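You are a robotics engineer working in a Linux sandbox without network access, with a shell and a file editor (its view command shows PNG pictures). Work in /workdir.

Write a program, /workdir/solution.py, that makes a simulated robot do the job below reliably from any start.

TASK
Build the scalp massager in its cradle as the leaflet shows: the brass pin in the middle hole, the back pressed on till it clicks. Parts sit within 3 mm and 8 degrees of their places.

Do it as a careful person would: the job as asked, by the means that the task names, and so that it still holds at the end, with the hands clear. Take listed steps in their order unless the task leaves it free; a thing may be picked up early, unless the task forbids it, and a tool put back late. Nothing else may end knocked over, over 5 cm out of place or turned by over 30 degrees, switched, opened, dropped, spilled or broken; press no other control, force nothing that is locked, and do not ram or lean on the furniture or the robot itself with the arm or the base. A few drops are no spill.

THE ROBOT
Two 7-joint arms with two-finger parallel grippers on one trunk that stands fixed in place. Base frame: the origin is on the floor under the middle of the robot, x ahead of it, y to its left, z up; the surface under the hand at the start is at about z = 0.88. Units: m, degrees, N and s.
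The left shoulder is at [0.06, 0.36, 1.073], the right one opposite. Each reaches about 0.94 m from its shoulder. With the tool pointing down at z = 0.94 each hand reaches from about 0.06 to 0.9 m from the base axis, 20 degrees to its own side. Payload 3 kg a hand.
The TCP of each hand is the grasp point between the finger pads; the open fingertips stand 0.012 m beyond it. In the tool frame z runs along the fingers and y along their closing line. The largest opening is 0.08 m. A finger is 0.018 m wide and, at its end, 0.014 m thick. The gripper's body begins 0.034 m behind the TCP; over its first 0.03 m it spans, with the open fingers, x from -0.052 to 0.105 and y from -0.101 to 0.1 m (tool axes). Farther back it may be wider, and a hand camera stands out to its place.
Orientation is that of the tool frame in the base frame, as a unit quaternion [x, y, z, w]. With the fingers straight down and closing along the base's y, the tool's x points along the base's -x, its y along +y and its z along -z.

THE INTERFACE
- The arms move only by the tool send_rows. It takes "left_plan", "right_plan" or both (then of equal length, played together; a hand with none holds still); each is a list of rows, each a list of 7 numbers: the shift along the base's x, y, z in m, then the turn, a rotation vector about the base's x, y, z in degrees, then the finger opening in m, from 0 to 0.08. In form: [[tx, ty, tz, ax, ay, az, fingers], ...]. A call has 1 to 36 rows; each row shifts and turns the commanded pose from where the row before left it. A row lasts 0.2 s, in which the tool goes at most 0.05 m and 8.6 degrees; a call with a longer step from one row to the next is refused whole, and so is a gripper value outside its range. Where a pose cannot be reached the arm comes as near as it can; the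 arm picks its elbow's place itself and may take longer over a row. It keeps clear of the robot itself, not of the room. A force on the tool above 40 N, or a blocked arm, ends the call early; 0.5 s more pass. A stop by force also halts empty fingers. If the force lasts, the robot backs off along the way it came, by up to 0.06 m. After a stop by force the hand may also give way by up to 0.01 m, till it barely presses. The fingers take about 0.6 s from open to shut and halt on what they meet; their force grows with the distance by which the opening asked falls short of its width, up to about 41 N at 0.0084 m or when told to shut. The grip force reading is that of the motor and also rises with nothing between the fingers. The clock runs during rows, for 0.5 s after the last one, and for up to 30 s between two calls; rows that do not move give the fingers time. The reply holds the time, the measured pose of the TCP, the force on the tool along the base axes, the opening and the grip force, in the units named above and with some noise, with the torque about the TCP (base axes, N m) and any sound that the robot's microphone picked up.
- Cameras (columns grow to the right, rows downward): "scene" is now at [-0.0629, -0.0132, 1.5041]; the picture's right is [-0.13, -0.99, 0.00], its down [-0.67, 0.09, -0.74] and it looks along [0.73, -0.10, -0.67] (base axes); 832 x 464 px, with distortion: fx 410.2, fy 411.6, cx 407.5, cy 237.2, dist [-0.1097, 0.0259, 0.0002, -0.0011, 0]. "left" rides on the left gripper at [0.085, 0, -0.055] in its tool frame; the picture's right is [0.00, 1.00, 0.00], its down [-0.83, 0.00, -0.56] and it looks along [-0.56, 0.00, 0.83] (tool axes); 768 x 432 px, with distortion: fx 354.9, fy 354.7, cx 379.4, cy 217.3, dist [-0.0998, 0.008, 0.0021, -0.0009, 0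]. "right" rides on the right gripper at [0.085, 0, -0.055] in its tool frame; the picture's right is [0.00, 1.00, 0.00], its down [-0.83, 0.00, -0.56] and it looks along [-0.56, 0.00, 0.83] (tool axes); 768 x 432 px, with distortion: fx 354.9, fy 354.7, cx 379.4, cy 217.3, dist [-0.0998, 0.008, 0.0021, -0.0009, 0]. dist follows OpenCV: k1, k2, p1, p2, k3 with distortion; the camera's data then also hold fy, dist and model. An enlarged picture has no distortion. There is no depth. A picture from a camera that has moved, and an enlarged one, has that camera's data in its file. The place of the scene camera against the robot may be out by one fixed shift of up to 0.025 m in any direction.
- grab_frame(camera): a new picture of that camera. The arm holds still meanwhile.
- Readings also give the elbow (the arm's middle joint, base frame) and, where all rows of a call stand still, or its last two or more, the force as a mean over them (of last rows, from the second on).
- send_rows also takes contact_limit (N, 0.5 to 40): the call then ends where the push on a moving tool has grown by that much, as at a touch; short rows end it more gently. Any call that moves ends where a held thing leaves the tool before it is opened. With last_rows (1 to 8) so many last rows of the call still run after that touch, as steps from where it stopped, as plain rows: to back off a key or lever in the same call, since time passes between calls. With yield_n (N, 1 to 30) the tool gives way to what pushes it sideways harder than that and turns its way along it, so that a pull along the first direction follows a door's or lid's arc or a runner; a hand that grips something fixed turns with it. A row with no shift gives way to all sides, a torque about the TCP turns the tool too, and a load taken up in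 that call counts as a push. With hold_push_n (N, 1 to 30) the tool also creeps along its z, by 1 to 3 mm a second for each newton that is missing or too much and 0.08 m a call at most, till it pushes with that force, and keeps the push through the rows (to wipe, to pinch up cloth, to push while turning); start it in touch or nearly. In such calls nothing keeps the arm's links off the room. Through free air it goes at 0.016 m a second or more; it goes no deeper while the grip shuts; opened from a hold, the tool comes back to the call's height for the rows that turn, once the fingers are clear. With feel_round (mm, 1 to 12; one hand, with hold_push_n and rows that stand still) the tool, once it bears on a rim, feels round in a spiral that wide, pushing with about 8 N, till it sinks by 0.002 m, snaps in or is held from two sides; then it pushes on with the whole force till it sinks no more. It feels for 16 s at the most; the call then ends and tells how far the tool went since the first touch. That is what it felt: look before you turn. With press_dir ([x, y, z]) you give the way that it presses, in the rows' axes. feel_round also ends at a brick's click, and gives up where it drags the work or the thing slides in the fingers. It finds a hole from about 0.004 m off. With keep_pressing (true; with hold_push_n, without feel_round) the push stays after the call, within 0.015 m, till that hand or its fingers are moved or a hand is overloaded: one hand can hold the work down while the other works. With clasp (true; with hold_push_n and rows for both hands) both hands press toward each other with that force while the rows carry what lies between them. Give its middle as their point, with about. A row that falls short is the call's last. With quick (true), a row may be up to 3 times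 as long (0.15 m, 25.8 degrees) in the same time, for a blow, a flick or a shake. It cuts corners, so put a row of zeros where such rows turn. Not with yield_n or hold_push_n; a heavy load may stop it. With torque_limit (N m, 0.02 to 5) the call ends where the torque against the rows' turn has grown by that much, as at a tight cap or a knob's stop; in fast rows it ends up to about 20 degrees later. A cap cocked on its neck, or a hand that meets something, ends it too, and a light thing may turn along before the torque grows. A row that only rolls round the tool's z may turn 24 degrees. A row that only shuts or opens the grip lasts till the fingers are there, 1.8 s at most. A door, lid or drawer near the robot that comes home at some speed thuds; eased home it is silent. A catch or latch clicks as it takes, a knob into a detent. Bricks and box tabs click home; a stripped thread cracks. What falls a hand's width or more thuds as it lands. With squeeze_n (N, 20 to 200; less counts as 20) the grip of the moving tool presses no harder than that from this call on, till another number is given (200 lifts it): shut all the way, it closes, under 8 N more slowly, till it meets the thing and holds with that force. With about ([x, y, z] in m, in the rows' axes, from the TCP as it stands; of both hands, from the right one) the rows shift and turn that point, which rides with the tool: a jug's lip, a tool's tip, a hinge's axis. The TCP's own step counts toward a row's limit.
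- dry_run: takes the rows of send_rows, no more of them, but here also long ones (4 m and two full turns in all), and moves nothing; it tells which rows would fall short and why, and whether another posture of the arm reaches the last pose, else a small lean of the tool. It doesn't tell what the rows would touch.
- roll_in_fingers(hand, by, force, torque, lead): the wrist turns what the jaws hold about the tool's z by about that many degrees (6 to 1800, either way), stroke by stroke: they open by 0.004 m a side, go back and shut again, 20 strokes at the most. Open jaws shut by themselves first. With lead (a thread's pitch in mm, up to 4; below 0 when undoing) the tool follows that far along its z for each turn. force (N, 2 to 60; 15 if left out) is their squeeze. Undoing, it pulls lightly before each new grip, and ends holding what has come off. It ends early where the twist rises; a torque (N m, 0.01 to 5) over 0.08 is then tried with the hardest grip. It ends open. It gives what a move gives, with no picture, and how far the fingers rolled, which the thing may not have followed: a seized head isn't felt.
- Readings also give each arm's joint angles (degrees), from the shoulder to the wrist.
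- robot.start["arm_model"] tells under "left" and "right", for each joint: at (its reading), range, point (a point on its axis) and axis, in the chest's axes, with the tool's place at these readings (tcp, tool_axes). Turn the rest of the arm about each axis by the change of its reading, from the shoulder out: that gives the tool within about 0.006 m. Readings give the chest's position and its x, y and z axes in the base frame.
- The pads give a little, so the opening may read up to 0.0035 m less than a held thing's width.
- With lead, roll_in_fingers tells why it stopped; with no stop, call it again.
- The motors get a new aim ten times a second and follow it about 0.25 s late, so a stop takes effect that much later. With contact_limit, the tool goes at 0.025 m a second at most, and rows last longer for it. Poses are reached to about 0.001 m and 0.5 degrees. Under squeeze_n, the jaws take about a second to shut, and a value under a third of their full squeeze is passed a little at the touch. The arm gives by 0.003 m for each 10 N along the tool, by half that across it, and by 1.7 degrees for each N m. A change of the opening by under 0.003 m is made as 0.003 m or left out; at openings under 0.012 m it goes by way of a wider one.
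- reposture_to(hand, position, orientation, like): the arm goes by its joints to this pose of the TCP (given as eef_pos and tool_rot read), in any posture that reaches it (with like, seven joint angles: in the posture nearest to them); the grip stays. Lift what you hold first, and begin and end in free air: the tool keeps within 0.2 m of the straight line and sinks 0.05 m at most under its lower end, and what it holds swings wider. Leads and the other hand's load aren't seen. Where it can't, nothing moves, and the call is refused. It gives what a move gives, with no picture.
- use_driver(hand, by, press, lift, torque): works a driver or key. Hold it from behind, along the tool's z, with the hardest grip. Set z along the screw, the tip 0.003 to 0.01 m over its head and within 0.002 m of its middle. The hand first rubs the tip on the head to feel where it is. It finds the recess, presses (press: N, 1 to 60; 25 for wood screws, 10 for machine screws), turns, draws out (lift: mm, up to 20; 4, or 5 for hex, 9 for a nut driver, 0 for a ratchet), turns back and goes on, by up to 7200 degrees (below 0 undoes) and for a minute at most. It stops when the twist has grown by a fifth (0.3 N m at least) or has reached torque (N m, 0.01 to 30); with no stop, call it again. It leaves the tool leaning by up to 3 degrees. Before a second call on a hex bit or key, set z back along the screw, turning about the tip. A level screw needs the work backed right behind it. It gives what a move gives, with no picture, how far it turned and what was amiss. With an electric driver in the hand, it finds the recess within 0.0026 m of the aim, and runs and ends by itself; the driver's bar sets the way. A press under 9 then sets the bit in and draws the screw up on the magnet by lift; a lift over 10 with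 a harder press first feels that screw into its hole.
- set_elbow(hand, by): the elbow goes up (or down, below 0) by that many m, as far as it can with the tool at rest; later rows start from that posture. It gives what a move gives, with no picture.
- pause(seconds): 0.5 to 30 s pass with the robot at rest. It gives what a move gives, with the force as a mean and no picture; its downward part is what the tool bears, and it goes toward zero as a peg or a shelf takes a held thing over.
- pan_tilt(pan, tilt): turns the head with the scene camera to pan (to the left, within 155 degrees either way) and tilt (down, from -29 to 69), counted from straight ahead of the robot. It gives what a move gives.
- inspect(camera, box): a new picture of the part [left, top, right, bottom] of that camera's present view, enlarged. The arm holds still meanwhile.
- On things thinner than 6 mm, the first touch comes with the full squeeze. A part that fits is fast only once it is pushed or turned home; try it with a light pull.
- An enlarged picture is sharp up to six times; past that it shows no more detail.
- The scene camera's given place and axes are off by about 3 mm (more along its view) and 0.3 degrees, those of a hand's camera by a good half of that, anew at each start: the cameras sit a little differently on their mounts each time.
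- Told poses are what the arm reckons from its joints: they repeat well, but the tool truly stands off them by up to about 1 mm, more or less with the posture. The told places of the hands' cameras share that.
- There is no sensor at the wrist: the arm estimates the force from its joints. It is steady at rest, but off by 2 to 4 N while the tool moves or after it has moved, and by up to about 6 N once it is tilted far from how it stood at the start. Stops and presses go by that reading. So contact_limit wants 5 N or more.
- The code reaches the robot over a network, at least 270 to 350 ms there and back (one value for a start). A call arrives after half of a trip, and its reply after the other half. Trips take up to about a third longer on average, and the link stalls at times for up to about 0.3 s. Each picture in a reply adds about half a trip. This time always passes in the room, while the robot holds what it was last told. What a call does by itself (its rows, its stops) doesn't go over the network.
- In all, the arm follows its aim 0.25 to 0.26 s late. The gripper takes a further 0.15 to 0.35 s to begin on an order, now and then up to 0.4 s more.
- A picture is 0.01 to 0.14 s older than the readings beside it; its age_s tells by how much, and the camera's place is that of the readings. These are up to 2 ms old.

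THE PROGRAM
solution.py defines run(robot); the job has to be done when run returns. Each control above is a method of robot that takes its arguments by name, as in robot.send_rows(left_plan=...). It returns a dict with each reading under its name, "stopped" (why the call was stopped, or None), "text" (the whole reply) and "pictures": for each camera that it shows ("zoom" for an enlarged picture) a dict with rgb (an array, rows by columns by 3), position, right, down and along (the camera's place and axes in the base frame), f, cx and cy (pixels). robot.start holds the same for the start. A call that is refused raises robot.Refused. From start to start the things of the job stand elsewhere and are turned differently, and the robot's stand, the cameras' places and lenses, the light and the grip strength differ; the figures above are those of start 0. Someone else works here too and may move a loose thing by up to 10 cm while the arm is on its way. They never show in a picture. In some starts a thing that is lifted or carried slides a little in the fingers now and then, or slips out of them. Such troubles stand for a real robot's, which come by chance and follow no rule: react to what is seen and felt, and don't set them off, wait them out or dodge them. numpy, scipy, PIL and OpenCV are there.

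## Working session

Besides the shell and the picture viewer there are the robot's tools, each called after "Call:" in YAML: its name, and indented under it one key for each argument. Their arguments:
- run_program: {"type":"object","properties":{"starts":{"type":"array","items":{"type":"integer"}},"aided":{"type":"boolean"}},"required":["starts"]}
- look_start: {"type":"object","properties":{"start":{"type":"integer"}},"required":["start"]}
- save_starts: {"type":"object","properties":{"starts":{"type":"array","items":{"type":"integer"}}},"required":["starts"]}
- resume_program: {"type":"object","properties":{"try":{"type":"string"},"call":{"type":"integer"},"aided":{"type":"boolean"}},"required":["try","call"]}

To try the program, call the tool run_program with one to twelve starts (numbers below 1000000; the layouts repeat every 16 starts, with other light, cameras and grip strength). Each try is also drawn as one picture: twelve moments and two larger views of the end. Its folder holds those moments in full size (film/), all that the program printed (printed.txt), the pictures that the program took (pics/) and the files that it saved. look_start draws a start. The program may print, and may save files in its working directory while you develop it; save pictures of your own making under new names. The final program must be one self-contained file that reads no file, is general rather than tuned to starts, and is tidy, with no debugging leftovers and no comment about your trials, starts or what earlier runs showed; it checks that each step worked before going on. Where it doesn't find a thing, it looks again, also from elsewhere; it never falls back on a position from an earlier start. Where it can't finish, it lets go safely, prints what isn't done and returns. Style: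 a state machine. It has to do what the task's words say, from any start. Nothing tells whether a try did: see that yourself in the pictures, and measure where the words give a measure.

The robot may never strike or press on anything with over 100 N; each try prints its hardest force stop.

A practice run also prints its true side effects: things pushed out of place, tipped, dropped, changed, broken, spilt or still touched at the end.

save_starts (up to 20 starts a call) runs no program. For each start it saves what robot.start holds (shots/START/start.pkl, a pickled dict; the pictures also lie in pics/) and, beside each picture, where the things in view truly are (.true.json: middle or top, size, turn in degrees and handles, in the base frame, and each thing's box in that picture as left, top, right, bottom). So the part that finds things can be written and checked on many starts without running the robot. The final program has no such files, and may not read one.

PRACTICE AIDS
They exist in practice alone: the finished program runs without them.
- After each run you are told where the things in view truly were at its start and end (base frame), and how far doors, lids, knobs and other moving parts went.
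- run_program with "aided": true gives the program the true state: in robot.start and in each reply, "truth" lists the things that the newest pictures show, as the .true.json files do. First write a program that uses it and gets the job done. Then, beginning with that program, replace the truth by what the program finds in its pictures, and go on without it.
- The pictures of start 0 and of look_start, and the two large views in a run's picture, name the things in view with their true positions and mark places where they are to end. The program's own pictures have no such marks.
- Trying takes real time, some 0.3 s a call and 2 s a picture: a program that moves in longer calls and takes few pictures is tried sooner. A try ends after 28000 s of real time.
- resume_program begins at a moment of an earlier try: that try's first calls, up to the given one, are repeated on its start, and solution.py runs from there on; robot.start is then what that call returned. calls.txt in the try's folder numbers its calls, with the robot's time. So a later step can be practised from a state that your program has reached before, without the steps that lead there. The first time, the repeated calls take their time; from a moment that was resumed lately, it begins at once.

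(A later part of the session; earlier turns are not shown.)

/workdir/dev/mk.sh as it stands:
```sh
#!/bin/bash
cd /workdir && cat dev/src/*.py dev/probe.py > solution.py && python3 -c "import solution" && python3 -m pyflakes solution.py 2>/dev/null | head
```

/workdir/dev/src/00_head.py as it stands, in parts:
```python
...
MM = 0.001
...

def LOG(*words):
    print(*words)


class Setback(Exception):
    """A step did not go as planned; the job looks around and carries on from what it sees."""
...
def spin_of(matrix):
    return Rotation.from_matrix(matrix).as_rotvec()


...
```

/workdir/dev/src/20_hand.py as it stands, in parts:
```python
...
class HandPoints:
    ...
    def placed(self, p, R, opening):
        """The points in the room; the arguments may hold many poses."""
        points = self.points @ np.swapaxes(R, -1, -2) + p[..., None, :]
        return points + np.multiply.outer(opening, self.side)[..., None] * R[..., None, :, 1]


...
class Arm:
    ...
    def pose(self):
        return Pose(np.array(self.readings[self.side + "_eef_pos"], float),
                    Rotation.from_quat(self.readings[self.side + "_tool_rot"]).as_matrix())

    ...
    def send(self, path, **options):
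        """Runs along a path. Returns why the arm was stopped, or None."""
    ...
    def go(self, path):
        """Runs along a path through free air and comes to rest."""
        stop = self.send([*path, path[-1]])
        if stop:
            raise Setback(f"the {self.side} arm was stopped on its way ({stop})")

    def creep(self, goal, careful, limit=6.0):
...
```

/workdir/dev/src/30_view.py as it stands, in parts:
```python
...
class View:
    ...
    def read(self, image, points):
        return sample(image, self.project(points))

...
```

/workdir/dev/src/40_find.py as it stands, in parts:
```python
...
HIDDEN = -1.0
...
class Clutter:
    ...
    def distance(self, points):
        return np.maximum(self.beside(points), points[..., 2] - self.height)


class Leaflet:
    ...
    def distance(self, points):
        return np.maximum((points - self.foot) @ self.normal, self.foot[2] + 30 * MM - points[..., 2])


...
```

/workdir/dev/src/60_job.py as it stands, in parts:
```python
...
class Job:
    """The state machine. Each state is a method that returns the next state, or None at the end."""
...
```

```bash
cd /workdir && cat dev/src/60_job.py dev/probe.py
```

```text
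# ---------------------------------------------------------------------------------- the job

STEPS = (BRASS, WOOD, DISC, BACK)
COUNTS = {BRASS: 1, WOOD: 6, DISC: 1, BACK: 1}

# The camera's place over the board in m, then the tool's heading and tilt; mirrored for the right arm.
SURVEY_VIEWS = [((-0.20, 0.03, 0.27), 0, 0), ((0.00, 0.24, 0.27), -90, -10), ((0.07, 0.08, 0.29), 180, -34),
                ((-0.02, -0.11, 0.29), 170, -34), ((-0.11, 0.08, 0.29), 180, -34)]
MORE_VIEWS = [((-0.22, 0.20, 0.27), -150, -34), ((0.10, 0.22, 0.24), -120, -20), ((-0.21, -0.10, 0.28), -30, -25),
              ((0.00, 0.00, 0.22), -45, -30), ((-0.08, 0.14, 0.20), -45, -25)]


class Job:
    """The state machine. Each state is a method that returns the next state, or None at the end."""
    MOST_SETBACKS = 20
    MOST_SHIFTS = 20

    def __init__(self, robot):
        self.robot = robot
        readings = dict(robot.start)
        self.arms = {side: Arm(robot, side, readings) for side in ("left", "right")}
        self.arm = self.arms["left"]
        self.board = self.bench = None
        self.part = self.move = self.held = self.after_pick = None
        self.passed = set()
        self.clicked = False
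        self.failed_grasps = []
        self.setbacks = self.shifts = self.vain_looks = 0

    def run(self):
        state = self.find_board
        while state is not None:
            try:
                LOG('>', state.__name__)
                state = state()
            except (Setback, self.robot.Refused) as trouble:
                print(f"Setback: {trouble}")
                self.setbacks += 1
                if state == self.give_up:
                    return
                state = self.recover if self.setbacks <= self.MOST_SETBACKS else self.give_up

    # ------------------------------------------------------------------ helpers

    @property
    def planner(self):
        return Planner(self.arm, self.bench)

    def travel(self, arm, goal, held=None):
        planner = Planner(arm, self.bench)
        found = planner.route(arm.joints, arm.aim, planner.within_reach(goal), held)
        if found is not None:
            arm.go(found[0])
        return found is not None

    def park(self, arm):
        rest = Pose(arm.kinematics.shoulder + [0.30, 0.0, 0.13], attitude(0))
        if np.linalg.norm(arm.aim.p - rest.p) > 0.01 and not self.travel(arm, rest):
            self.unwind(arm)
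        arm.set_fingers(0.08)

    def unwind(self, arm):
        """Takes the arm back to the pose and posture that it had at the start."""
        start = self.robot.start
        arm.go(line(arm.aim, Planner(arm, self.bench).within_reach(raised(arm.aim, max(1.1 - arm.aim.p[2], 0.0)))))
        arm.readings.update(self.robot.reposture_to(
            hand=arm.side, position=list(start[arm.side + "_eef_pos"]), orientation=list(start[arm.side + "_tool_rot"]),
            like=list(start[arm.side + "_joint angles"])))
        arm.aim = arm.pose

    def take_views(self, places):
        arm, views = self.arm, []
        mirror = np.sign(arm.kinematics.shoulder[1])
        for (x, y, z), heading, tilt in places:
            R = attitude(self.board.heading + mirror * heading, tilt)
            if self.travel(arm, Pose(self.board.place(x, mirror * y, z) - R @ CAMERA_PLACE, R)):
                if arm.opening < 0.08:
                    arm.set_fingers(0.08)
                views.append(arm.picture())
        if len(views) < 3:
            self.unwind(arm)
            raise Setback("the hand could not get to the places to look from")
        return views

    def switch_to(self, arm):
        self.park(self.arm)
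        self.arm = arm
        return self.survey

    @property
    def other_arm(self):
        return next(arm for arm in self.arms.values() if arm is not self.arm)

    def step(self):
        """The shape whose turn it is. A step that was checked and is now covered by a later part stays done."""
        bench = self.bench
        on_head = [part for part in bench.parts if part not in bench.loose() or part in bench.strays()]
        covers = max((STEPS.index(part.shape) for part in on_head if part.shape not in PINS), default=0)
        for index, shape in enumerate(STEPS[:-1]):
            if bench.free_seats(shape) and not (index < covers and shape in self.passed):
                self.passed -= set(STEPS[index:])
                return shape
            self.passed.add(shape)
        return BACK

    def look_at_held(self):
        """The held part in the tool's frame, as the hand's camera sees it."""
        arm, held = self.arm, self.held
        if not arm.holds(held):
            raise Setback(f"the {held.shape.name} is no longer in the fingers")
        frame = held.out_of(arm.pose).skin(10 * MM)
        view = arm.picture(np.vstack([frame + 14 * MM * way for way in np.vstack([np.eye(3), -np.eye(3)])]))
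        view.into_tool()
        others = [body.into(view.tool) for body in self.bench.bodies()]
        seen = fit(held, [view], others, (2.5, 2, 1.5, 1, 0.8), leeway(np.array([1.0, 0.7, 1.0]) * MM, (1.5, 4, 1.5)))
        score = support(seen, [view], others)
        LOG('held', round(score, 2), np.round((seen.foot - held.foot) / MM, 1), np.round((seen.top - held.top) / MM, 1))
        if score > 0.7:
            return seen
        results = [(score, seen)]
        grip = np.array([0.0, 0.0, 5 * MM])
        for slide, degrees in itertools.product((0, -5 * MM, 5 * MM), (0, -12, 12, -25, 25, -40, 40)):
            turn = spin([0.0, np.radians(degrees), 0.0])
            guess = Body(held.shape, grip + turn @ (held.foot - grip) + slide * held.axis, turn @ held.axis)
            spread = leeway(np.array([4.0, 0.7, 4.0]) * MM, (2, 10, 2))
            guess = fit(guess, [view], others, (5, 4, 3, 2), spread, by_colour=True)
            guess = fit(guess, [view], others, (2, 1.5, 1, 0.8), spread)
            results.append((support(guess, [view], others) - 0.05, guess))
        score, seen = max(results, key=lambda result: result[0])
        LOG('held again', round(score, 2), np.round((seen.foot - held.foot) / MM, 1), np.round((seen.top - held.top) / MM, 1))
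        return seen if score > 0.4 else None

    def look_at_head(self):
        """Looks into the head, finds it and its holes anew and checks the parts that should sit in it."""
        arm, bench = self.arm, self.bench
        now = attitude_angles(arm.aim.R)[0]
        for heading in (now, now - 60, now + 60, now + 180):
            R = attitude(heading, -14)
            eye = bench.head.at(HEAD_FLOOR + (0.04 if self.part.shape is BACK else 0.0)) - 0.17 * R @ CAMERA_LOOK
            if self.travel(arm, Pose(eye - R @ CAMERA_PLACE, R), self.held):
                break
        else:
            raise Setback("the hand could not get above the head")
        if self.held is None:
            arm.set_fingers(0.08)
        view = arm.picture()
        inside = [part for part in bench.parts if part not in bench.loose()]
        carried = [] if self.held is None else [self.held.out_of(arm.pose)]
        shift = register(view, bench.board.landmarks, [bench.head, *bench.parts, *carried], (3, 2, 1.5, 1.5), leeway(1.5 * MM, 0.02))
        LOG('view shift', np.round(shift[:3] / MM, 1))
        bench.head = fit(bench.head, [view], [bench.board.cradle, *inside, *carried], (3, 2, 1.5, 1.2),
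                         leeway(np.array([2.0, 2.0, 0.1]) * MM, 0.2))
        if all(part.shape in PINS for part in inside + carried):
            bench.heading = hole_heading(bench.head, [view], bench.heading + np.arange(-12, 12.1, 0.5))
        LOG('head', np.round(bench.board.local(bench.head.foot) / MM, 1), bench.heading)
        for part in inside:
            seat = min(bench.seats(part.shape), key=lambda seat: np.linalg.norm(seat.foot - part.foot))
            others = bench.bodies(without=part) + carried
            seen = fit(seat, [view], others, (2, 1.5, 1.2), leeway(0.7 * MM, 1.0))
            score = support(seen, [view], others)
            LOG(' ', part.shape.name, round(score, 2), np.round((seen.top - seat.top) / MM, 1))
            if score != HIDDEN and (score < 0.45 or not bench.sits(seen, seat)):
                raise Setback(f"a {part.shape.name} does not show in its place")
            bench.parts[bench.parts.index(part)] = seat

    # ------------------------------------------------------------------ states

    def find_board(self):
        """Takes the hands out of the way and looks for the board with the head's camera."""
        middle = np.array([0.65, 0.0, COUNTER_HEIGHT + BOARD_THICKNESS])
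        for arm in self.arms.values():
            self.park(arm)
        for head_pose in (None, (0, 45), (25, 45), (-25, 45), (0, 62), (0, 28)):
            if head_pose is not None:
                self.robot.pan_tilt(pan=head_pose[0], tilt=head_pose[1])
            view = View(self.robot.grab_frame(camera="scene")["pictures"]["scene"])
            score, board = spot_board(view, middle, 0.45, 4 * MM, range(-45, 46, 3))
            if score > 0.36:
                self.board = board
                return self.survey
        print("The parts board is not in sight.")
        return self.give_up

    def survey(self):
        """Looks at the board from several sides and finds every part afresh."""
        arm, board = self.arm, self.board
        views = self.take_views(SURVEY_VIEWS + MORE_VIEWS[:5 * (self.vain_looks > 0)])
        if self.bench is None:
            score, board = max((spot_board(view, board.middle, 0.05, 2 * MM, board.heading + np.arange(-5, 6))
                                for view in views[2:]), key=lambda result: result[0])
            if score < 0.36:
                self.board = None
                raise Setback("the hand's camera does not show the board")
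        sideways = 10 * MM if self.bench is None else 1.5 * MM
        self.board = board = calibrate(arm, views, board, leeway((sideways, sideways, 0.7 * MM), (1e-3, 1e-3, 3)))
        arm.board_colour = np.median([board_colour(view, board) for view in views], 0)
        head = fit(Body(HEAD, board.middle + HEAD_LIFT * UP), views, board.landmarks, (3, 2, 1.5, 1.5),
                   leeway(np.array([2.0, 2.0, 0.3]) * MM, 0.5))
        bench = Bench(board, None, head, hole_heading(head, views, np.arange(-5, 65, 0.5)), [])
        search = Search(views, board, head)
        bench.parts += search.find(BACK, 1) or search.find(BACK, 1, bench.seats(BACK) if DISC in self.passed else ())
        bench.parts += search.find(DISC, 1, bench.seats(DISC))
        for shape in PINS:
            standing = [Body(shape, stand.foot) for stand in board.stands]
            in_holes = [Body(shape, seat.top - shape.length * seat.axis, seat.axis)
                        for seat in bench.seats(BRASS) + bench.seats(WOOD)]
            bench.parts += search.find(shape, COUNTS[shape], in_holes + standing)
        bench.clutter = Clutter(views, board, bench.parts)
        self.bench = bench
        LOG('board', np.round(board.middle / MM, 1), 'camera', np.round(arm.camera_error[0] / MM, 1), len(bench.parts))
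        return self.choose

    def choose(self):
        """Picks the part to take next and the grasp for it."""
        bench, arm, shape = self.bench, self.arm, self.step()
        if shape is BACK and self.clicked:
            return self.finish
        strays = bench.strays()
        wanted = strays or bench.loose(shape) or [part for part in bench.parts if part.shape is shape is BACK]
        if not wanted:
            print(f"No {shape.name} is in sight; looking again.")
            self.vain_looks += 1
            if self.vain_looks > 3:
                return self.give_up
            return self.survey if self.vain_looks == 1 else self.switch_to(self.other_arm)
        wanted.sort(key=lambda part: (-round(part.axis[2]), np.linalg.norm(part.middle - bench.head.foot)))
        due = [part for part in wanted if part.shape is shape and len(strays) < 2]
        near = [part for part in bench.loose() if part not in wanted
                and min(np.linalg.norm(part.middle - each.middle) for each in wanted) < 0.07]
        for least, parts, purpose in [(1.8, due, self.set_in), (1.8, wanted, self.lay_down), (0.7, due, self.set_in),
                                      (0.7, wanted, self.lay_down), (1.5, near, self.lay_down),
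                                      (-0.7, wanted, self.lay_down)]:
            if purpose == self.lay_down and self.shifts >= self.MOST_SHIFTS:
                continue
            for part, arm in itertools.product(parts, (self.arm, self.other_arm)):
                if arm is not self.arm and part.shape in PINS and least > 1:
                    continue
                planner = Planner(arm, bench)
                then = planner.setting if purpose == self.set_in else planner.laying
                options = side_grasps(part) if purpose == self.lay_down and part.shape in PINS else handle_grasps(part)
                move = planner.grasp(arm.joints, arm.aim, part, options, then, least * MM, self.failed_grasps)
                if move is not None:
                    if arm is not self.arm:
                        return self.switch_to(arm)
                    self.part, self.move, self.after_pick, self.vain_looks = part, move, purpose, 0
                    LOG('take', part.shape.name, np.round(bench.board.local(part.middle) / MM), purpose.__name__,
                        np.round(attitude_angles(move.pose.R)), round(move.opening / MM), round(move.clearance / MM, 1),
                        np.round(np.degrees(move.joints)))
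                    return self.pick
        print(f"The {wanted[0].shape.name} lies where neither hand can take it.")
        return self.give_up

    def pick(self):
        """Checks from just above that the part is still there, takes it and lifts it."""
        arm, bench, part, move = self.arm, self.bench, self.part, self.move
        arm.opening = move.opening
        arm.go(move.path)
        view = arm.picture()
        others = bench.bodies(without=part)
        seen = fit(part, [view], others, (2.5, 2, 1.5, 1.2), leeway(np.array([1.5, 1.5, 0.2]) * MM, 1.0))
        score = support(seen, [view], others)
        shift = (seen.distance(move.pose.p) * 0 + seen.middle - part.middle) * [1, 1, 0] * (score != HIDDEN)
        LOG('hover', round(score, 2), np.round(shift / MM, 1), 'lag', np.round((arm.pose.p - arm.aim.p) / MM, 1))
        if score != HIDDEN and (score < 0.35 or np.linalg.norm(shift) > 3.5 * MM):
            self.failed_grasps.append(move.pose)
            raise Setback(f"the {part.shape.name} is not where it was seen")
        self.failed_grasps.append(move.pose)
        goal = Pose(move.pose.p + shift, move.pose.R)
        arm.go([raised(goal, HOVER)])
        left = arm.creep(goal, 25 * MM)
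        LOG('down', round(left / MM, 1), 'lag', np.round((arm.pose.p - goal.p) / MM, 1), np.round(arm.force, 1))
        if left > 2.0 * MM:
            raise Setback(f"the fingers met something above the {part.shape.name}")
        held = as_gripped(part.moved(shift), arm.pose)
        arm.set_fingers(0.0, squeeze_n=200 if part.shape is BACK else 30)
        LOG('width', arm.width)
        if not arm.holds(held):
            arm.set_fingers(move.opening)
            raise Setback(f"the fingers did not close on the {part.shape.name}")
        self.held = held
        bench.parts.remove(part)
        if arm.creep(raised(goal, HOVER), 0.0, limit=15.0) > 0 or not arm.holds(held):
            raise Setback(f"the {part.shape.name} did not come up")
        self.failed_grasps.pop()
        return self.after_pick

    def hover_with_part(self, plan):
        """Carries the held part to just above where a plan puts it. Gives the move, fitted to how it is held."""
        arm = self.arm
        for _ in range(4):
            move = plan(arm.joints, arm.aim, self.held)
            if move is None:
                return None
            arm.go(move.path)
            planned, seen = self.held, self.look_at_held()
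            if seen is None:
                return move if plan.__name__ == "laying" else None
            self.held = seen
            if max(np.linalg.norm(seen.foot - planned.foot), np.linalg.norm(seen.top - planned.top)) < 3 * MM:
                target = planned.out_of(move.pose)
                R = turn_onto(move.pose.R @ seen.axis, target.axis) @ move.pose.R
                pose = Pose(target.foot - R @ seen.foot, R)
                arm.go(line(arm.aim, raised(pose, HOVER)))
                return move._replace(pose=pose)
        return None

    def let_go(self, opening):
        arm = self.arm
        arm.set_fingers(opening)
        self.held = None
        arm.creep(raised(arm.aim, HOVER), 0.0, limit=15.0)

    def set_in(self):
        """Lowers the held part into its seat."""
        arm, bench, shape = self.arm, self.bench, self.held.shape
        for _ in range(3):
            move = self.hover_with_part(self.planner.setting)
            if move is None:
                break
            LOG('set', np.round(attitude_angles(move.pose.R)), round(move.clearance / MM, 1), np.round(np.degrees(arm.joints)),
                'lag', np.round((arm.pose.p - arm.aim.p) / MM, 1))
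            goal = move.pose if shape in PINS else raised(move.pose, -0.5 * MM)
            left = arm.creep(goal, (12 if shape in PINS else 17) * MM)
            if not arm.holds(self.held):
                raise Setback(f"the {shape.name} is no longer in the fingers")
            placed = self.held.out_of(arm.pose)
            seat = min(bench.free_seats(shape), key=lambda seat: np.linalg.norm((seat.foot - placed.foot)[:2]))
            LOG('in', round(left / MM, 1), 'lag', np.round((arm.pose.p - goal.p) / MM, 1), np.round(arm.force, 1))
            PROBE(self, placed, seat)
            sunk = (bench.head.at(HEAD_FLOOR) - placed.foot)[2] > 2.5 * MM
            if left < (4.0 if shape is BACK else 2.5) * MM or shape in PINS and sunk:
                self.part, self.move = seat, move
                return self.press if shape is BACK else self.release
            print(f"The {shape.name} met something {left / MM:.0f} mm short of its goal; looking again.")
            arm.creep(raised(move.pose, HOVER), 0.0, limit=15.0)
            self.look_at_head()
        return self.lay_down

    def release(self):
        """Lets the part go and checks that it sits in its place."""
        self.let_go(self.move.opening)
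        self.bench.parts.append(self.part)
        self.look_at_head()
        return self.choose

    def press(self):
        """Presses the back straight down, a little harder each time, till it clicks."""
        arm = self.arm
        arm.go([raised(arm.aim, 2 * MM)])
        arm.heard, unloaded = "", arm.force[2]
        for _ in range(20):
            stop = arm.send([raised(arm.aim, -k * 0.5 * MM) for k in (1, 2, 2, 2)])
            LOG('press', np.round(arm.force, 1), round(arm.pose.p[2] / MM, 1), arm.heard, stop)
            self.clicked = "snap" in arm.heard or "click" in arm.heard
            if self.clicked or stop or arm.force[2] - unloaded > 33:
                break
        arm.go([arm.pose])
        if not self.clicked:
            self.let_go(self.move.opening)
            raise Setback("the back did not click")
        return self.release

    def lay_down(self):
        """Lays the held part on a roomy bit of the board, to take it afresh from there."""
        self.shifts += 1
        move = self.hover_with_part(self.planner.laying)
        if move is None:
            print(f"There is no room to lay the {self.held.shape.name} down.")
            return self.give_up
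        left = self.arm.creep(move.pose, 8 * MM)
        LOG('laid', round(left / MM, 1), np.round(self.bench.board.local(move.pose.p) / MM), np.round(attitude_angles(move.pose.R)))
        self.let_go(move.opening)
        return self.survey

    def recover(self):
        """Gets the hand out of whatever it is in, and goes on from what is there."""
        arm = self.arm
        if self.held is not None and arm.width < 4 * MM:
            self.held = None
        if self.board is None:
            return self.find_board
        if arm.aim.p[2] < self.board.height + 0.1:
            arm.creep(self.planner.within_reach(raised(arm.aim, HOVER), 3 * MM), 0.0, limit=20.0)
        return self.survey if self.held is None else self.lay_down

    def finish(self):
        self.park(self.arm)
        print("The massager is built and its back has clicked home.")
        return None

    def give_up(self):
        """Says what is left to do, sets down what the hand holds and takes the hand away."""
        first = STEPS.index(self.step()) if self.bench else 0
        print("Not done: " + ", ".join(shape.name for shape in STEPS[first:]) + ".")
        if self.held is not None:
            self.arm.creep(raised(self.arm.aim, self.board.counter - self.arm.aim.p[2]), 0.15)
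            self.let_go(self.arm.width + 8 * MM)
        self.park(self.arm)
        return None


def PROBE(job, placed, seat):
    pass


def run(robot):
    Job(robot).run()


_run = run
def run(robot):
    """development wrapper: logs go to a file, the truth is only compared with"""
    import pickle, traceback
    global LOG, PROBE
    np.set_printoptions(suppress=True, linewidth=200)
    f=open('log.txt','w'); last={}
    def LOG(*w): print(round(last.get('t',0),1),last.get('n',0),*w,file=f,flush=True)
    class Tap:
        start=robot.start; Refused=robot.Refused
        def __getattr__(s,n):
            def g(**k):
                r=getattr(robot,n)(**k); last['n']=last.get('n',0)+1; last['t']=r.get('t',last.get('t',0))
                if r.get('stopped') or r.get('heard'): LOG('   !!',r.get('stopped'),r.get('heard'))
                if r.get('truth'): last['truth']=r['truth']
                return r
            return g
    tap=Tap()
    def PROBE(job,placed,seat):
        if 'truth' not in last: return
        tap.grab_frame(camera=job.arm.side); T=last['truth']
        t=min([x for x in T if x['name'].endswith(placed.shape.name)],key=lambda x:np.linalg.norm(x['centre']-placed.middle),default=None)
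        h=[x for x in T if x['name']=='massager head']
        if t and h: LOG('   TRUE part-est',np.round((t['centre']-placed.middle)/MM,1),'tilt',t['tilt'],'head-est',np.round((h[0]['centre']-job.bench.head.middle)/MM,1),h[0]['yaw'],'est part-seat',np.round((placed.foot-seat.foot)/MM,1))
    import builtins
    globals()['print']=lambda *a,**k: (builtins.print(*a,**k), None if k else LOG('PRINT',*a))
    _run(tap)
```

View /workdir/runs/012_start12/film.png

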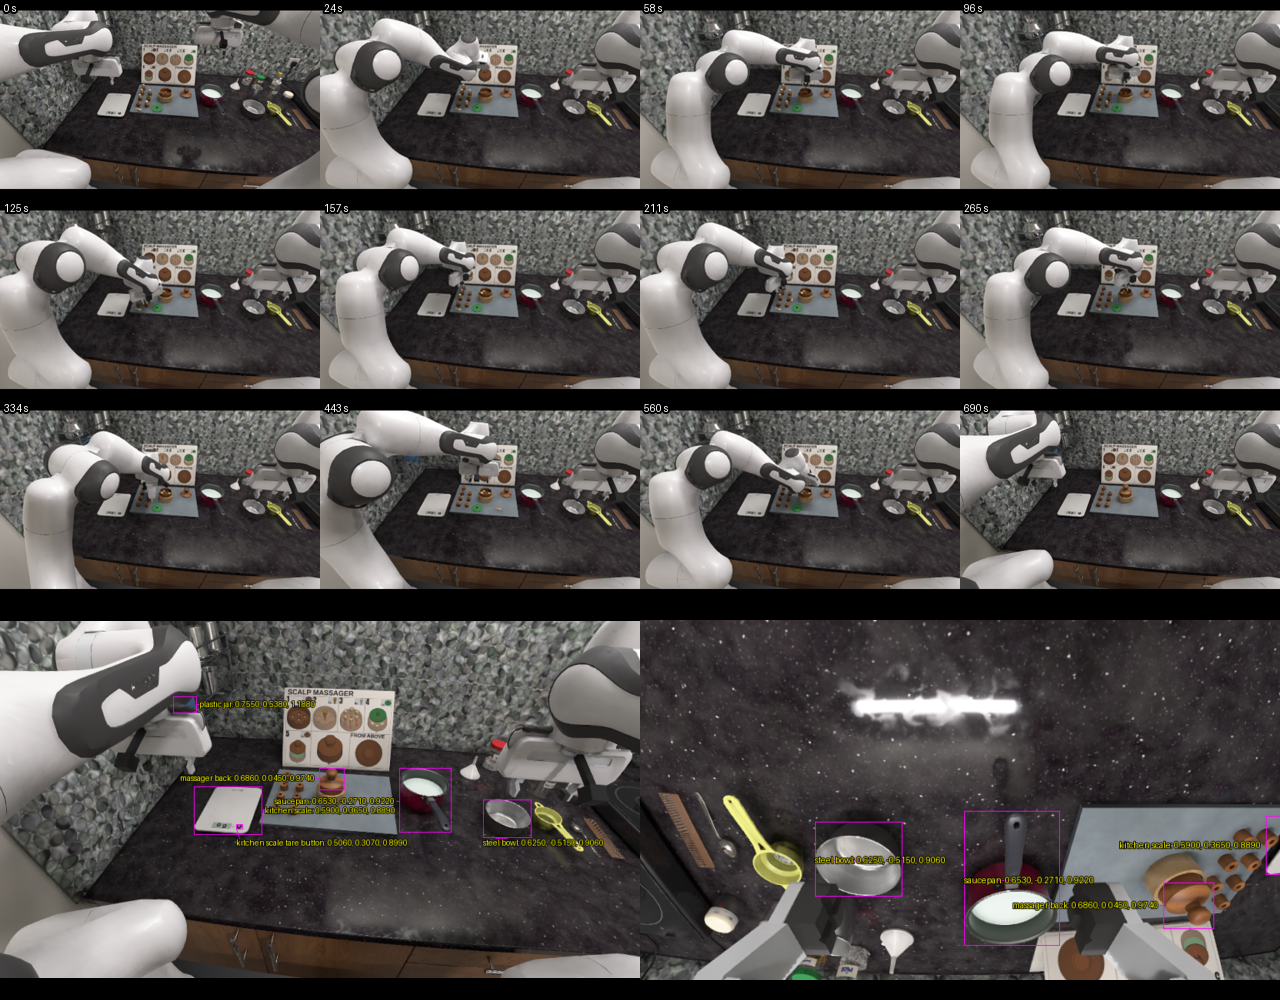

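```bash
cd /workdir && sed -n 130,182p runs/012_start12/calls.txt | cut -c1-220; cat runs/012_start12/printed.txt; ls runs/012_start12/pics | wc -l; du -sh runs; df -h . | tail -1
```

```text
130 333.8 s send_rows
131 334.9 s send_rows
132 335.2 s grab_frame
133 336.6 s send_rows
134 342.2 s send_rows
135 344.3 s send_rows
136 347.8 s send_rows
137 356.4 s send_rows
138 361.2 s send_rows
139 363.1 s send_rows
140 363.4 s grab_frame
141 368.2 s send_rows
142 368.5 s grab_frame
143 373.5 s send_rows
144 373.8 s grab_frame
145 377.2 s send_rows
146 377.6 s grab_frame
147 380.9 s send_rows
148 381.3 s grab_frame
149 396.9 s send_rows
150 397.3 s grab_frame
151 398.7 s send_rows
152 404.3 s send_rows
153 405.7 s send_rows
154 409.1 s send_rows
155 418.1 s send_rows
156 419.7 s send_rows
157 420.1 s inspect
158 425.5 s send_rows
159 425.8 s inspect
160 427.2 s send_rows
161 431.5 s send_rows
162 432.7 s send_rows
163 436.1 s send_rows
164 440.9 s send_rows
165 442.7 s send_rows
166 443.0 s grab_frame
167 447.9 s send_rows
168 448.2 s grab_frame
169 453.2 s send_rows
170 453.5 s grab_frame
171 456.9 s send_rows
172 457.2 s grab_frame
173 460.6 s send_rows
174 460.9 s grab_frame
175 474.1 s send_rows
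176 474.4 s grab_frame
177 475.8 s send_rows
178 481.4 s send_rows
179 482.9 s send_rows
180 486.3 s send_rows
181 491.2 s send_rows
182 491.6 s inspect
Setback: the left arm was stopped on its way (stopped in row 12 (left hand): the held thing left the tool; the commanded pose is now the measured one)
Setback: the left arm was stopped on its way (stopped in row 36 (left hand): the held thing left the tool; the commanded pose is now the measured one)
The massager is built and its back has clicked home.
144
338M	runs
/dev/vda        252G  1.8G   80G   3% /
```

```bash
cd /workdir && python3 - <<'EOF'
import re
p='dev/src/20_hand.py'
s=open(p).read()
s=s.replace('''        """Runs along a path through free air and comes to rest."""
        stop = self.send([*path, path[-1]])
        if stop:
            raise Setback(f"the {self.side} arm was stopped on its way ({stop})")
''','''        """Runs along a path through free air and comes to rest; later steps count from where it rests."""
        stop = self.send([*path, path[-1]])
        if stop:
            raise Setback(f"the {self.side} arm was stopped on its way ({stop})")
        LOG('      rest', np.round((self.pose.p - self.aim.p) / MM, 1), np.round(np.degrees(spin_of(self.pose.R @ self.aim.R.T)), 1), level=2)
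        self.aim = self.pose
''')
open(p,'w').write(s)
p='dev/src/00_head.py'
s=open(p).read()
s=s.replace('''def LOG(*words):
    print(*words)
''','''def LOG(*words, level=1):
    print(*words)
''')
open(p,'w').write(s)
p='dev/src/60_job.py'
s=open(p).read()
s=s.replace('''        shift = (seen.distance(move.pose.p) * 0 + seen.middle - part.middle) * [1, 1, 0] * (score != HIDDEN)''','''        shift = (seen.middle - part.middle) * [1, 1, 0] * (score != HIDDEN)''')
s=s.replace('''        if score != HIDDEN and (score < 0.35 or np.linalg.norm(shift) > 3.5 * MM):
            self.failed_grasps.append(move.pose)
            raise Setback(f"the {part.shape.name} is not where it was seen")
        self.failed_grasps.append(move.pose)
''','''        self.failed_grasps.append(move.pose)
        if score != HIDDEN and (score < 0.35 or np.linalg.norm(shift) > 3.5 * MM):
            raise Setback(f"the {part.shape.name} is not where it was seen")
''')
open(p,'w').write(s)
EOF
cat > dev/probe.py <<'EOF'


_run = run
def run(robot):
    """development wrapper: logs go to a file, the truth is only compared with"""
    import pickle, traceback, time, builtins
    global LOG, PROBE
    np.set_printoptions(suppress=True, linewidth=200)
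    f=open('log.txt','w'); f2=open('detail.txt','w'); last={}
    def LOG(*w,level=1):
        if level==1: builtins.print(round(last.get('t',0),1),last.get('n',0),*w,file=f,flush=True)
        builtins.print(round(last.get('t',0),1),last.get('n',0),*w,file=f2,flush=True)
    class Tap:
        start=robot.start; Refused=robot.Refused
        def __getattr__(s,n):
            def g(**k):
                r=getattr(robot,n)(**k); last['n']=last.get('n',0)+1; last['t']=r.get('t',last.get('t',0))
                rows=k.get('left_plan') or k.get('right_plan') or []
                LOG('  CALL',n,len(rows),{a:b for a,b in k.items() if 'plan' not in a},' | '.join(l[:200] for l in r.get('text','').splitlines() if not l.startswith(('chest','head pan','right_' if 'left_plan' in k else 'left_' if 'right_plan' in k else ('left','right')[0],'truth'))),level=2)
                if r.get('stopped') or r.get('heard'): LOG('   !!',(r.get('stopped') or '')[:75],r.get('heard'))
                if r.get('truth'): last['truth']=r['truth']
                return r
            return g
    tap=Tap()
    def PROBE(job,placed,seat):
        if 'truth' not in last: return
        tap.grab_frame(camera=job.arm.side); T=last['truth']
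        t=min([x for x in T if x['name'].endswith(placed.shape.name)],key=lambda x:np.linalg.norm(x['centre']-placed.middle),default=None)
        h=[x for x in T if x['name']=='massager head']
        if t and h: LOG('   TRUE part-est',np.round((t['centre']-placed.middle)/MM,1),'tilt',t['tilt'],'head-est',np.round((h[0]['centre']-job.bench.head.middle)/MM,1),h[0]['yaw'],'est part-seat',np.round((placed.foot-seat.foot)/MM,1))
    globals()['print']=lambda *a,**k: (builtins.print(*a,**k), None if k else LOG('PRINT',*a))
    choose=Job.choose
    def logged(self):
        a=self.arms
        try: pickle.dump(dict(board=(self.board.middle,self.board.heading),head=(self.bench.head.foot,self.bench.head.axis),heading=self.bench.heading,
                parts=[(p.shape.name,p.foot,p.axis) for p in self.bench.parts],clutter=self.bench.clutter.field.astype(np.float32),side=self.arm.side,
                readings={k:v for k,v in self.arm.readings.items() if k.startswith(('left','right'))},model=robot.start['arm_model'],chest=robot.start['chest position']),open('state%03d.pkl'%last.get('n',0),'wb'))
        except Exception as e: LOG('dump failed',e)
        t0=time.process_time(); r=choose(self); LOG('   cpu',round(time.process_time()-t0,1),level=2); return r
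    logged.__name__='choose'; Job.choose=logged
    try: _run(tap)
    except Exception:
        LOG(traceback.format_exc()); raise
EOF
dev/mk.sh
```

```text
(no output)
```

Call:
run_program:
  starts: [0,1,2,3]
  aided: true

```text
start 0: the program ran to its end; ended at 956 s after 334 calls; force stops 0; side effects: none; picture: runs/013_start0/film.png
truly, at the start (base frame, m): brass pin middle [0.655, 0.055, 0.911], turned -90.0 degrees; wooden pin middle [0.595, 0.11, 0.914], turned -90.0 degrees; wooden pin middle [0.595, 0.055, 0.914], turned -90.0 degrees; wooden pin middle [0.655, 0.11, 0.914], turned -90.0 degrees; wooden pin middle [0.715, 0.11, 0.914], turned -90.0 degrees; wooden pin middle [0.7, 0.079, 0.897], turned -65.0 degrees; wooden pin middle [0.775, 0.11, 0.914], turned -90.0 degrees; pressure disc middle [0.525, -0.086, 0.899], turned 38.0 degrees; massager back middle [0.745, -0.195, 0.919], turned -90.0 degrees; plastic jar middle [0.755, 0.438, 1.188], turned -90.0 degrees; massager head middle [0.685, -0.055, 0.939], turned -90.0 degrees; saucepan middle [0.653, -0.371, 0.922], turned -175.0 degrees; kitchen scale tare button middle [0.506, 0.207, 0.899], slid to -0.0 (shut 0.0, open 0.002); kitchen scale middle [0.59, 0.265, 0.889], turned -88.0 degrees; massager parts board middle [0.685, -0.055, 0.906], turned -90.0 degrees; massager leaflet middle [0.962, -0.152, 1.013], turned -94.0 degrees
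truly, at the end (base frame, m): pressure disc middle [0.686, -0.054, 0.951], turned 38.0 degrees; massager back middle [0.686, -0.055, 0.974], turned -93.0 degrees; kitchen scale tare button middle [0.506, 0.207, 0.899], slid to -0.0 (shut 0.0, open 0.002); kitchen scale middle [0.59, 0.265, 0.889], turned -88.0 degrees; plastic jar middle [0.755, 0.438, 1.188], turned -90.0 degrees; jar lid middle [0.755, 0.438, 1.252], turned -90.0 degrees; saucepan middle [0.653, -0.371, 0.922], turned -175.0 degrees
truly, parts that move: kitchen scale tare button slides from 0 (shut) to 2 (open) mm: -0 at the start, -0 to -0 on the way, -0 at the end
Setback: the fingers met something above the wooden pin
No wooden pin is in sight; looking again.
The massager is built and its back has clicked home.

start 1: the program ran to its end; ended at 938 s after 325 calls; force stops 0; side effects: none; picture: runs/013_start1/film.png
truly, at the start (base frame, m): brass pin middle [0.664, 0.044, 0.898], turned -16.0 degrees; wooden pin middle [0.652, 0.254, 0.897], turned 2.0 degrees; wooden pin middle [0.685, 0.116, 0.897], turned 88.0 degrees; wooden pin middle [0.705, 0.21, 0.914], turned -90.0 degrees; wooden pin middle [0.765, 0.21, 0.914], turned -90.0 degrees; wooden pin middle [0.749, 0.109, 0.897], turned -89.0 degrees; wooden pin middle [0.825, 0.21, 0.914], turned -90.0 degrees; pressure disc middle [0.615, -0.03, 0.901], turned -21.0 degrees; massager back middle [0.795, -0.095, 0.919], turned -90.0 degrees; saucepan middle [0.703, -0.271, 0.922], turned -175.0 degrees; massager head middle [0.735, 0.045, 0.939], turned -90.0 degrees; massager parts board middle [0.735, 0.045, 0.906], turned -90.0 degrees; kitchen scale tare button middle [0.556, 0.307, 0.899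], slid to -0.0 (shut 0.0, open 0.002); plastic jar middle [0.805, 0.538, 1.188], turned -90.0 degrees; kitchen scale middle [0.64, 0.365, 0.889], turned -88.0 degrees; massager leaflet middle [1.016, -0.008, 1.013], turned -93.0 degrees
truly, at the end (base frame, m): massager back middle [0.735, 0.045, 0.974], turned -94.0 degrees; kitchen scale tare button middle [0.556, 0.307, 0.899], slid to -0.0 (shut 0.0, open 0.002); kitchen scale middle [0.64, 0.365, 0.889], turned -88.0 degrees
truly, parts that move: kitchen scale tare button slides from 0 (shut) to 2 (open) mm: -0 at the start, -0 to -0 on the way, -0 at the end
Setback: the left arm was stopped on its way (stopped in row 30 (left hand): the arm was blocked; the commanded pose is now the measured one)
No brass pin is in sight; looking again.
No brass pin is in sight; looking again.
No brass pin is in sight; looking again.
No brass pin is in sight; looking again.
Not done: brass pin, wooden pin, pressure disc, back.

start 2: the program ran to its end; ended at 941 s after 328 calls; force stops 0; side effects: none; picture: runs/013_start2/film.png
truly, at the start (base frame, m): brass pin middle [0.705, 0.155, 0.911], turned -90.0 degrees; wooden pin middle [0.672, 0.229, 0.897], turned 175.0 degrees; wooden pin middle [0.645, 0.155, 0.914], turned -90.0 degrees; wooden pin middle [0.705, 0.21, 0.914], turned -90.0 degrees; wooden pin middle [0.765, 0.21, 0.914], turned -90.0 degrees; wooden pin middle [0.765, 0.155, 0.914], turned -90.0 degrees; wooden pin middle [0.825, 0.21, 0.914], turned -90.0 degrees; pressure disc middle [0.819, 0.054, 0.901], turned -32.0 degrees; massager back middle [0.795, -0.095, 0.919], turned -90.0 degrees; kitchen scale tare button middle [0.556, 0.307, 0.899], slid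 to -0.0 (shut 0.0, open 0.002); kitchen scale middle [0.64, 0.365, 0.889], turned -88.0 degrees; saucepan middle [0.703, -0.271, 0.922], turned -175.0 degrees; massager head middle [0.735, 0.045, 0.939], turned -90.0 degrees; plastic jar middle [0.805, 0.538, 1.188], turned -90.0 degrees; massager parts board middle [0.735, 0.045, 0.906], turned -90.0 degrees
truly, at the end (base frame, m): pressure disc middle [0.734, 0.046, 0.951], turned -36.0 degrees; massager back middle [0.735, 0.045, 0.974], turned -94.0 degrees; kitchen scale tare button middle [0.556, 0.307, 0.899], slid to -0.0 (shut 0.0, open 0.002); kitchen scale middle [0.64, 0.365, 0.889], turned -88.0 degrees
truly, parts that move: kitchen scale tare button slides from 0 (shut) to 2 (open) mm: -0 at the start, -0 to -0 on the way, -0 at the end
Setback: the wooden pin is not where it was seen
Setback: the wooden pin is not where it was seen
Setback: the wooden pin is not where it was seen
Setback: the wooden pin is not where it was seen
Setback: the wooden pin is not where it was seen
Setback: the wooden pin is not where it was seen
Setback: a wooden pin does not show in its place
Setback: the pressure disc is not where it was seen
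Setback: the pressure disc is not where it was seen
The massager is built and its back has clicked home.

start 3: the program ran to its end; ended at 999 s after 335 calls; force stops 0; side effects: none; picture: runs/013_start3/film.png
truly, at the start (base frame, m): brass pin middle [0.649, 0.082, 0.898], turned 98.0 degrees; wooden pin middle [0.595, 0.16, 0.914], turned -90.0 degrees; wooden pin middle [0.616, 0.107, 0.897], turned 1.0 degrees; wooden pin middle [0.655, 0.16, 0.914], turned -90.0 degrees; wooden pin middle [0.715, 0.16, 0.914], turned -90.0 degrees; wooden pin middle [0.704, 0.068, 0.897], turned -165.0 degrees; wooden pin middle [0.747, 0.162, 0.897], turned 28.0 degrees; pressure disc middle [0.52, -0.11, 0.898], turned 144.0 degrees; massager back middle [0.763, -0.133, 0.919], turned 13.0 degrees; kitchen scale tare button middle [0.506, 0.257, 0.899], slid to -0.0 (shut 0.0, open 0.002); massager head middle [0.685, -0.005, 0.939], turned -90.0 degrees; kitchen scale middle [0.59, 0.315, 0.889], turned -88.0 degrees; saucepan middle [0.653, -0.321, 0.922], turned -175.0 degrees; jar lid middle [0.755, 0.488, 1.252], turned -90.0 degrees; plastic jar middle [0.755, 0.488, 1.188], turned -90.0 degrees; massager parts board middle [0.685, -0.005, 0.906], turned -90.0 degrees
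truly, at the end (base frame, m): massager back middle [0.685, -0.005, 0.974], turned 17.0 degrees; kitchen scale tare button middle [0.506, 0.257, 0.899], slid to -0.0 (shut 0.0, open 0.002); kitchen scale middle [0.59, 0.315, 0.889], turned -88.0 degrees; plastic jar middle [0.755, 0.488, 1.188], turned -90.0 degrees; saucepan middle [0.653, -0.321, 0.922], turned -175.0 degrees
truly, parts that move: kitchen scale tare button slides from 0 (shut) to 2 (open) mm: -0 at the start, -0 to -0 on the way, -0 at the end; top drawer unit drawer slides from 0 (shut) to 475 (open) mm: 0 at the start, 0 to 0 on the way, 0 at the end
Setback: the left arm was stopped on its way (stopped in row 2 (left hand): the held thing left the tool; the commanded pose is now the measured one)
Setback: the brass pin is no longer in the fingers
Setback: a wooden pin does not show in its place
The massager is built and its back has clicked home.
```

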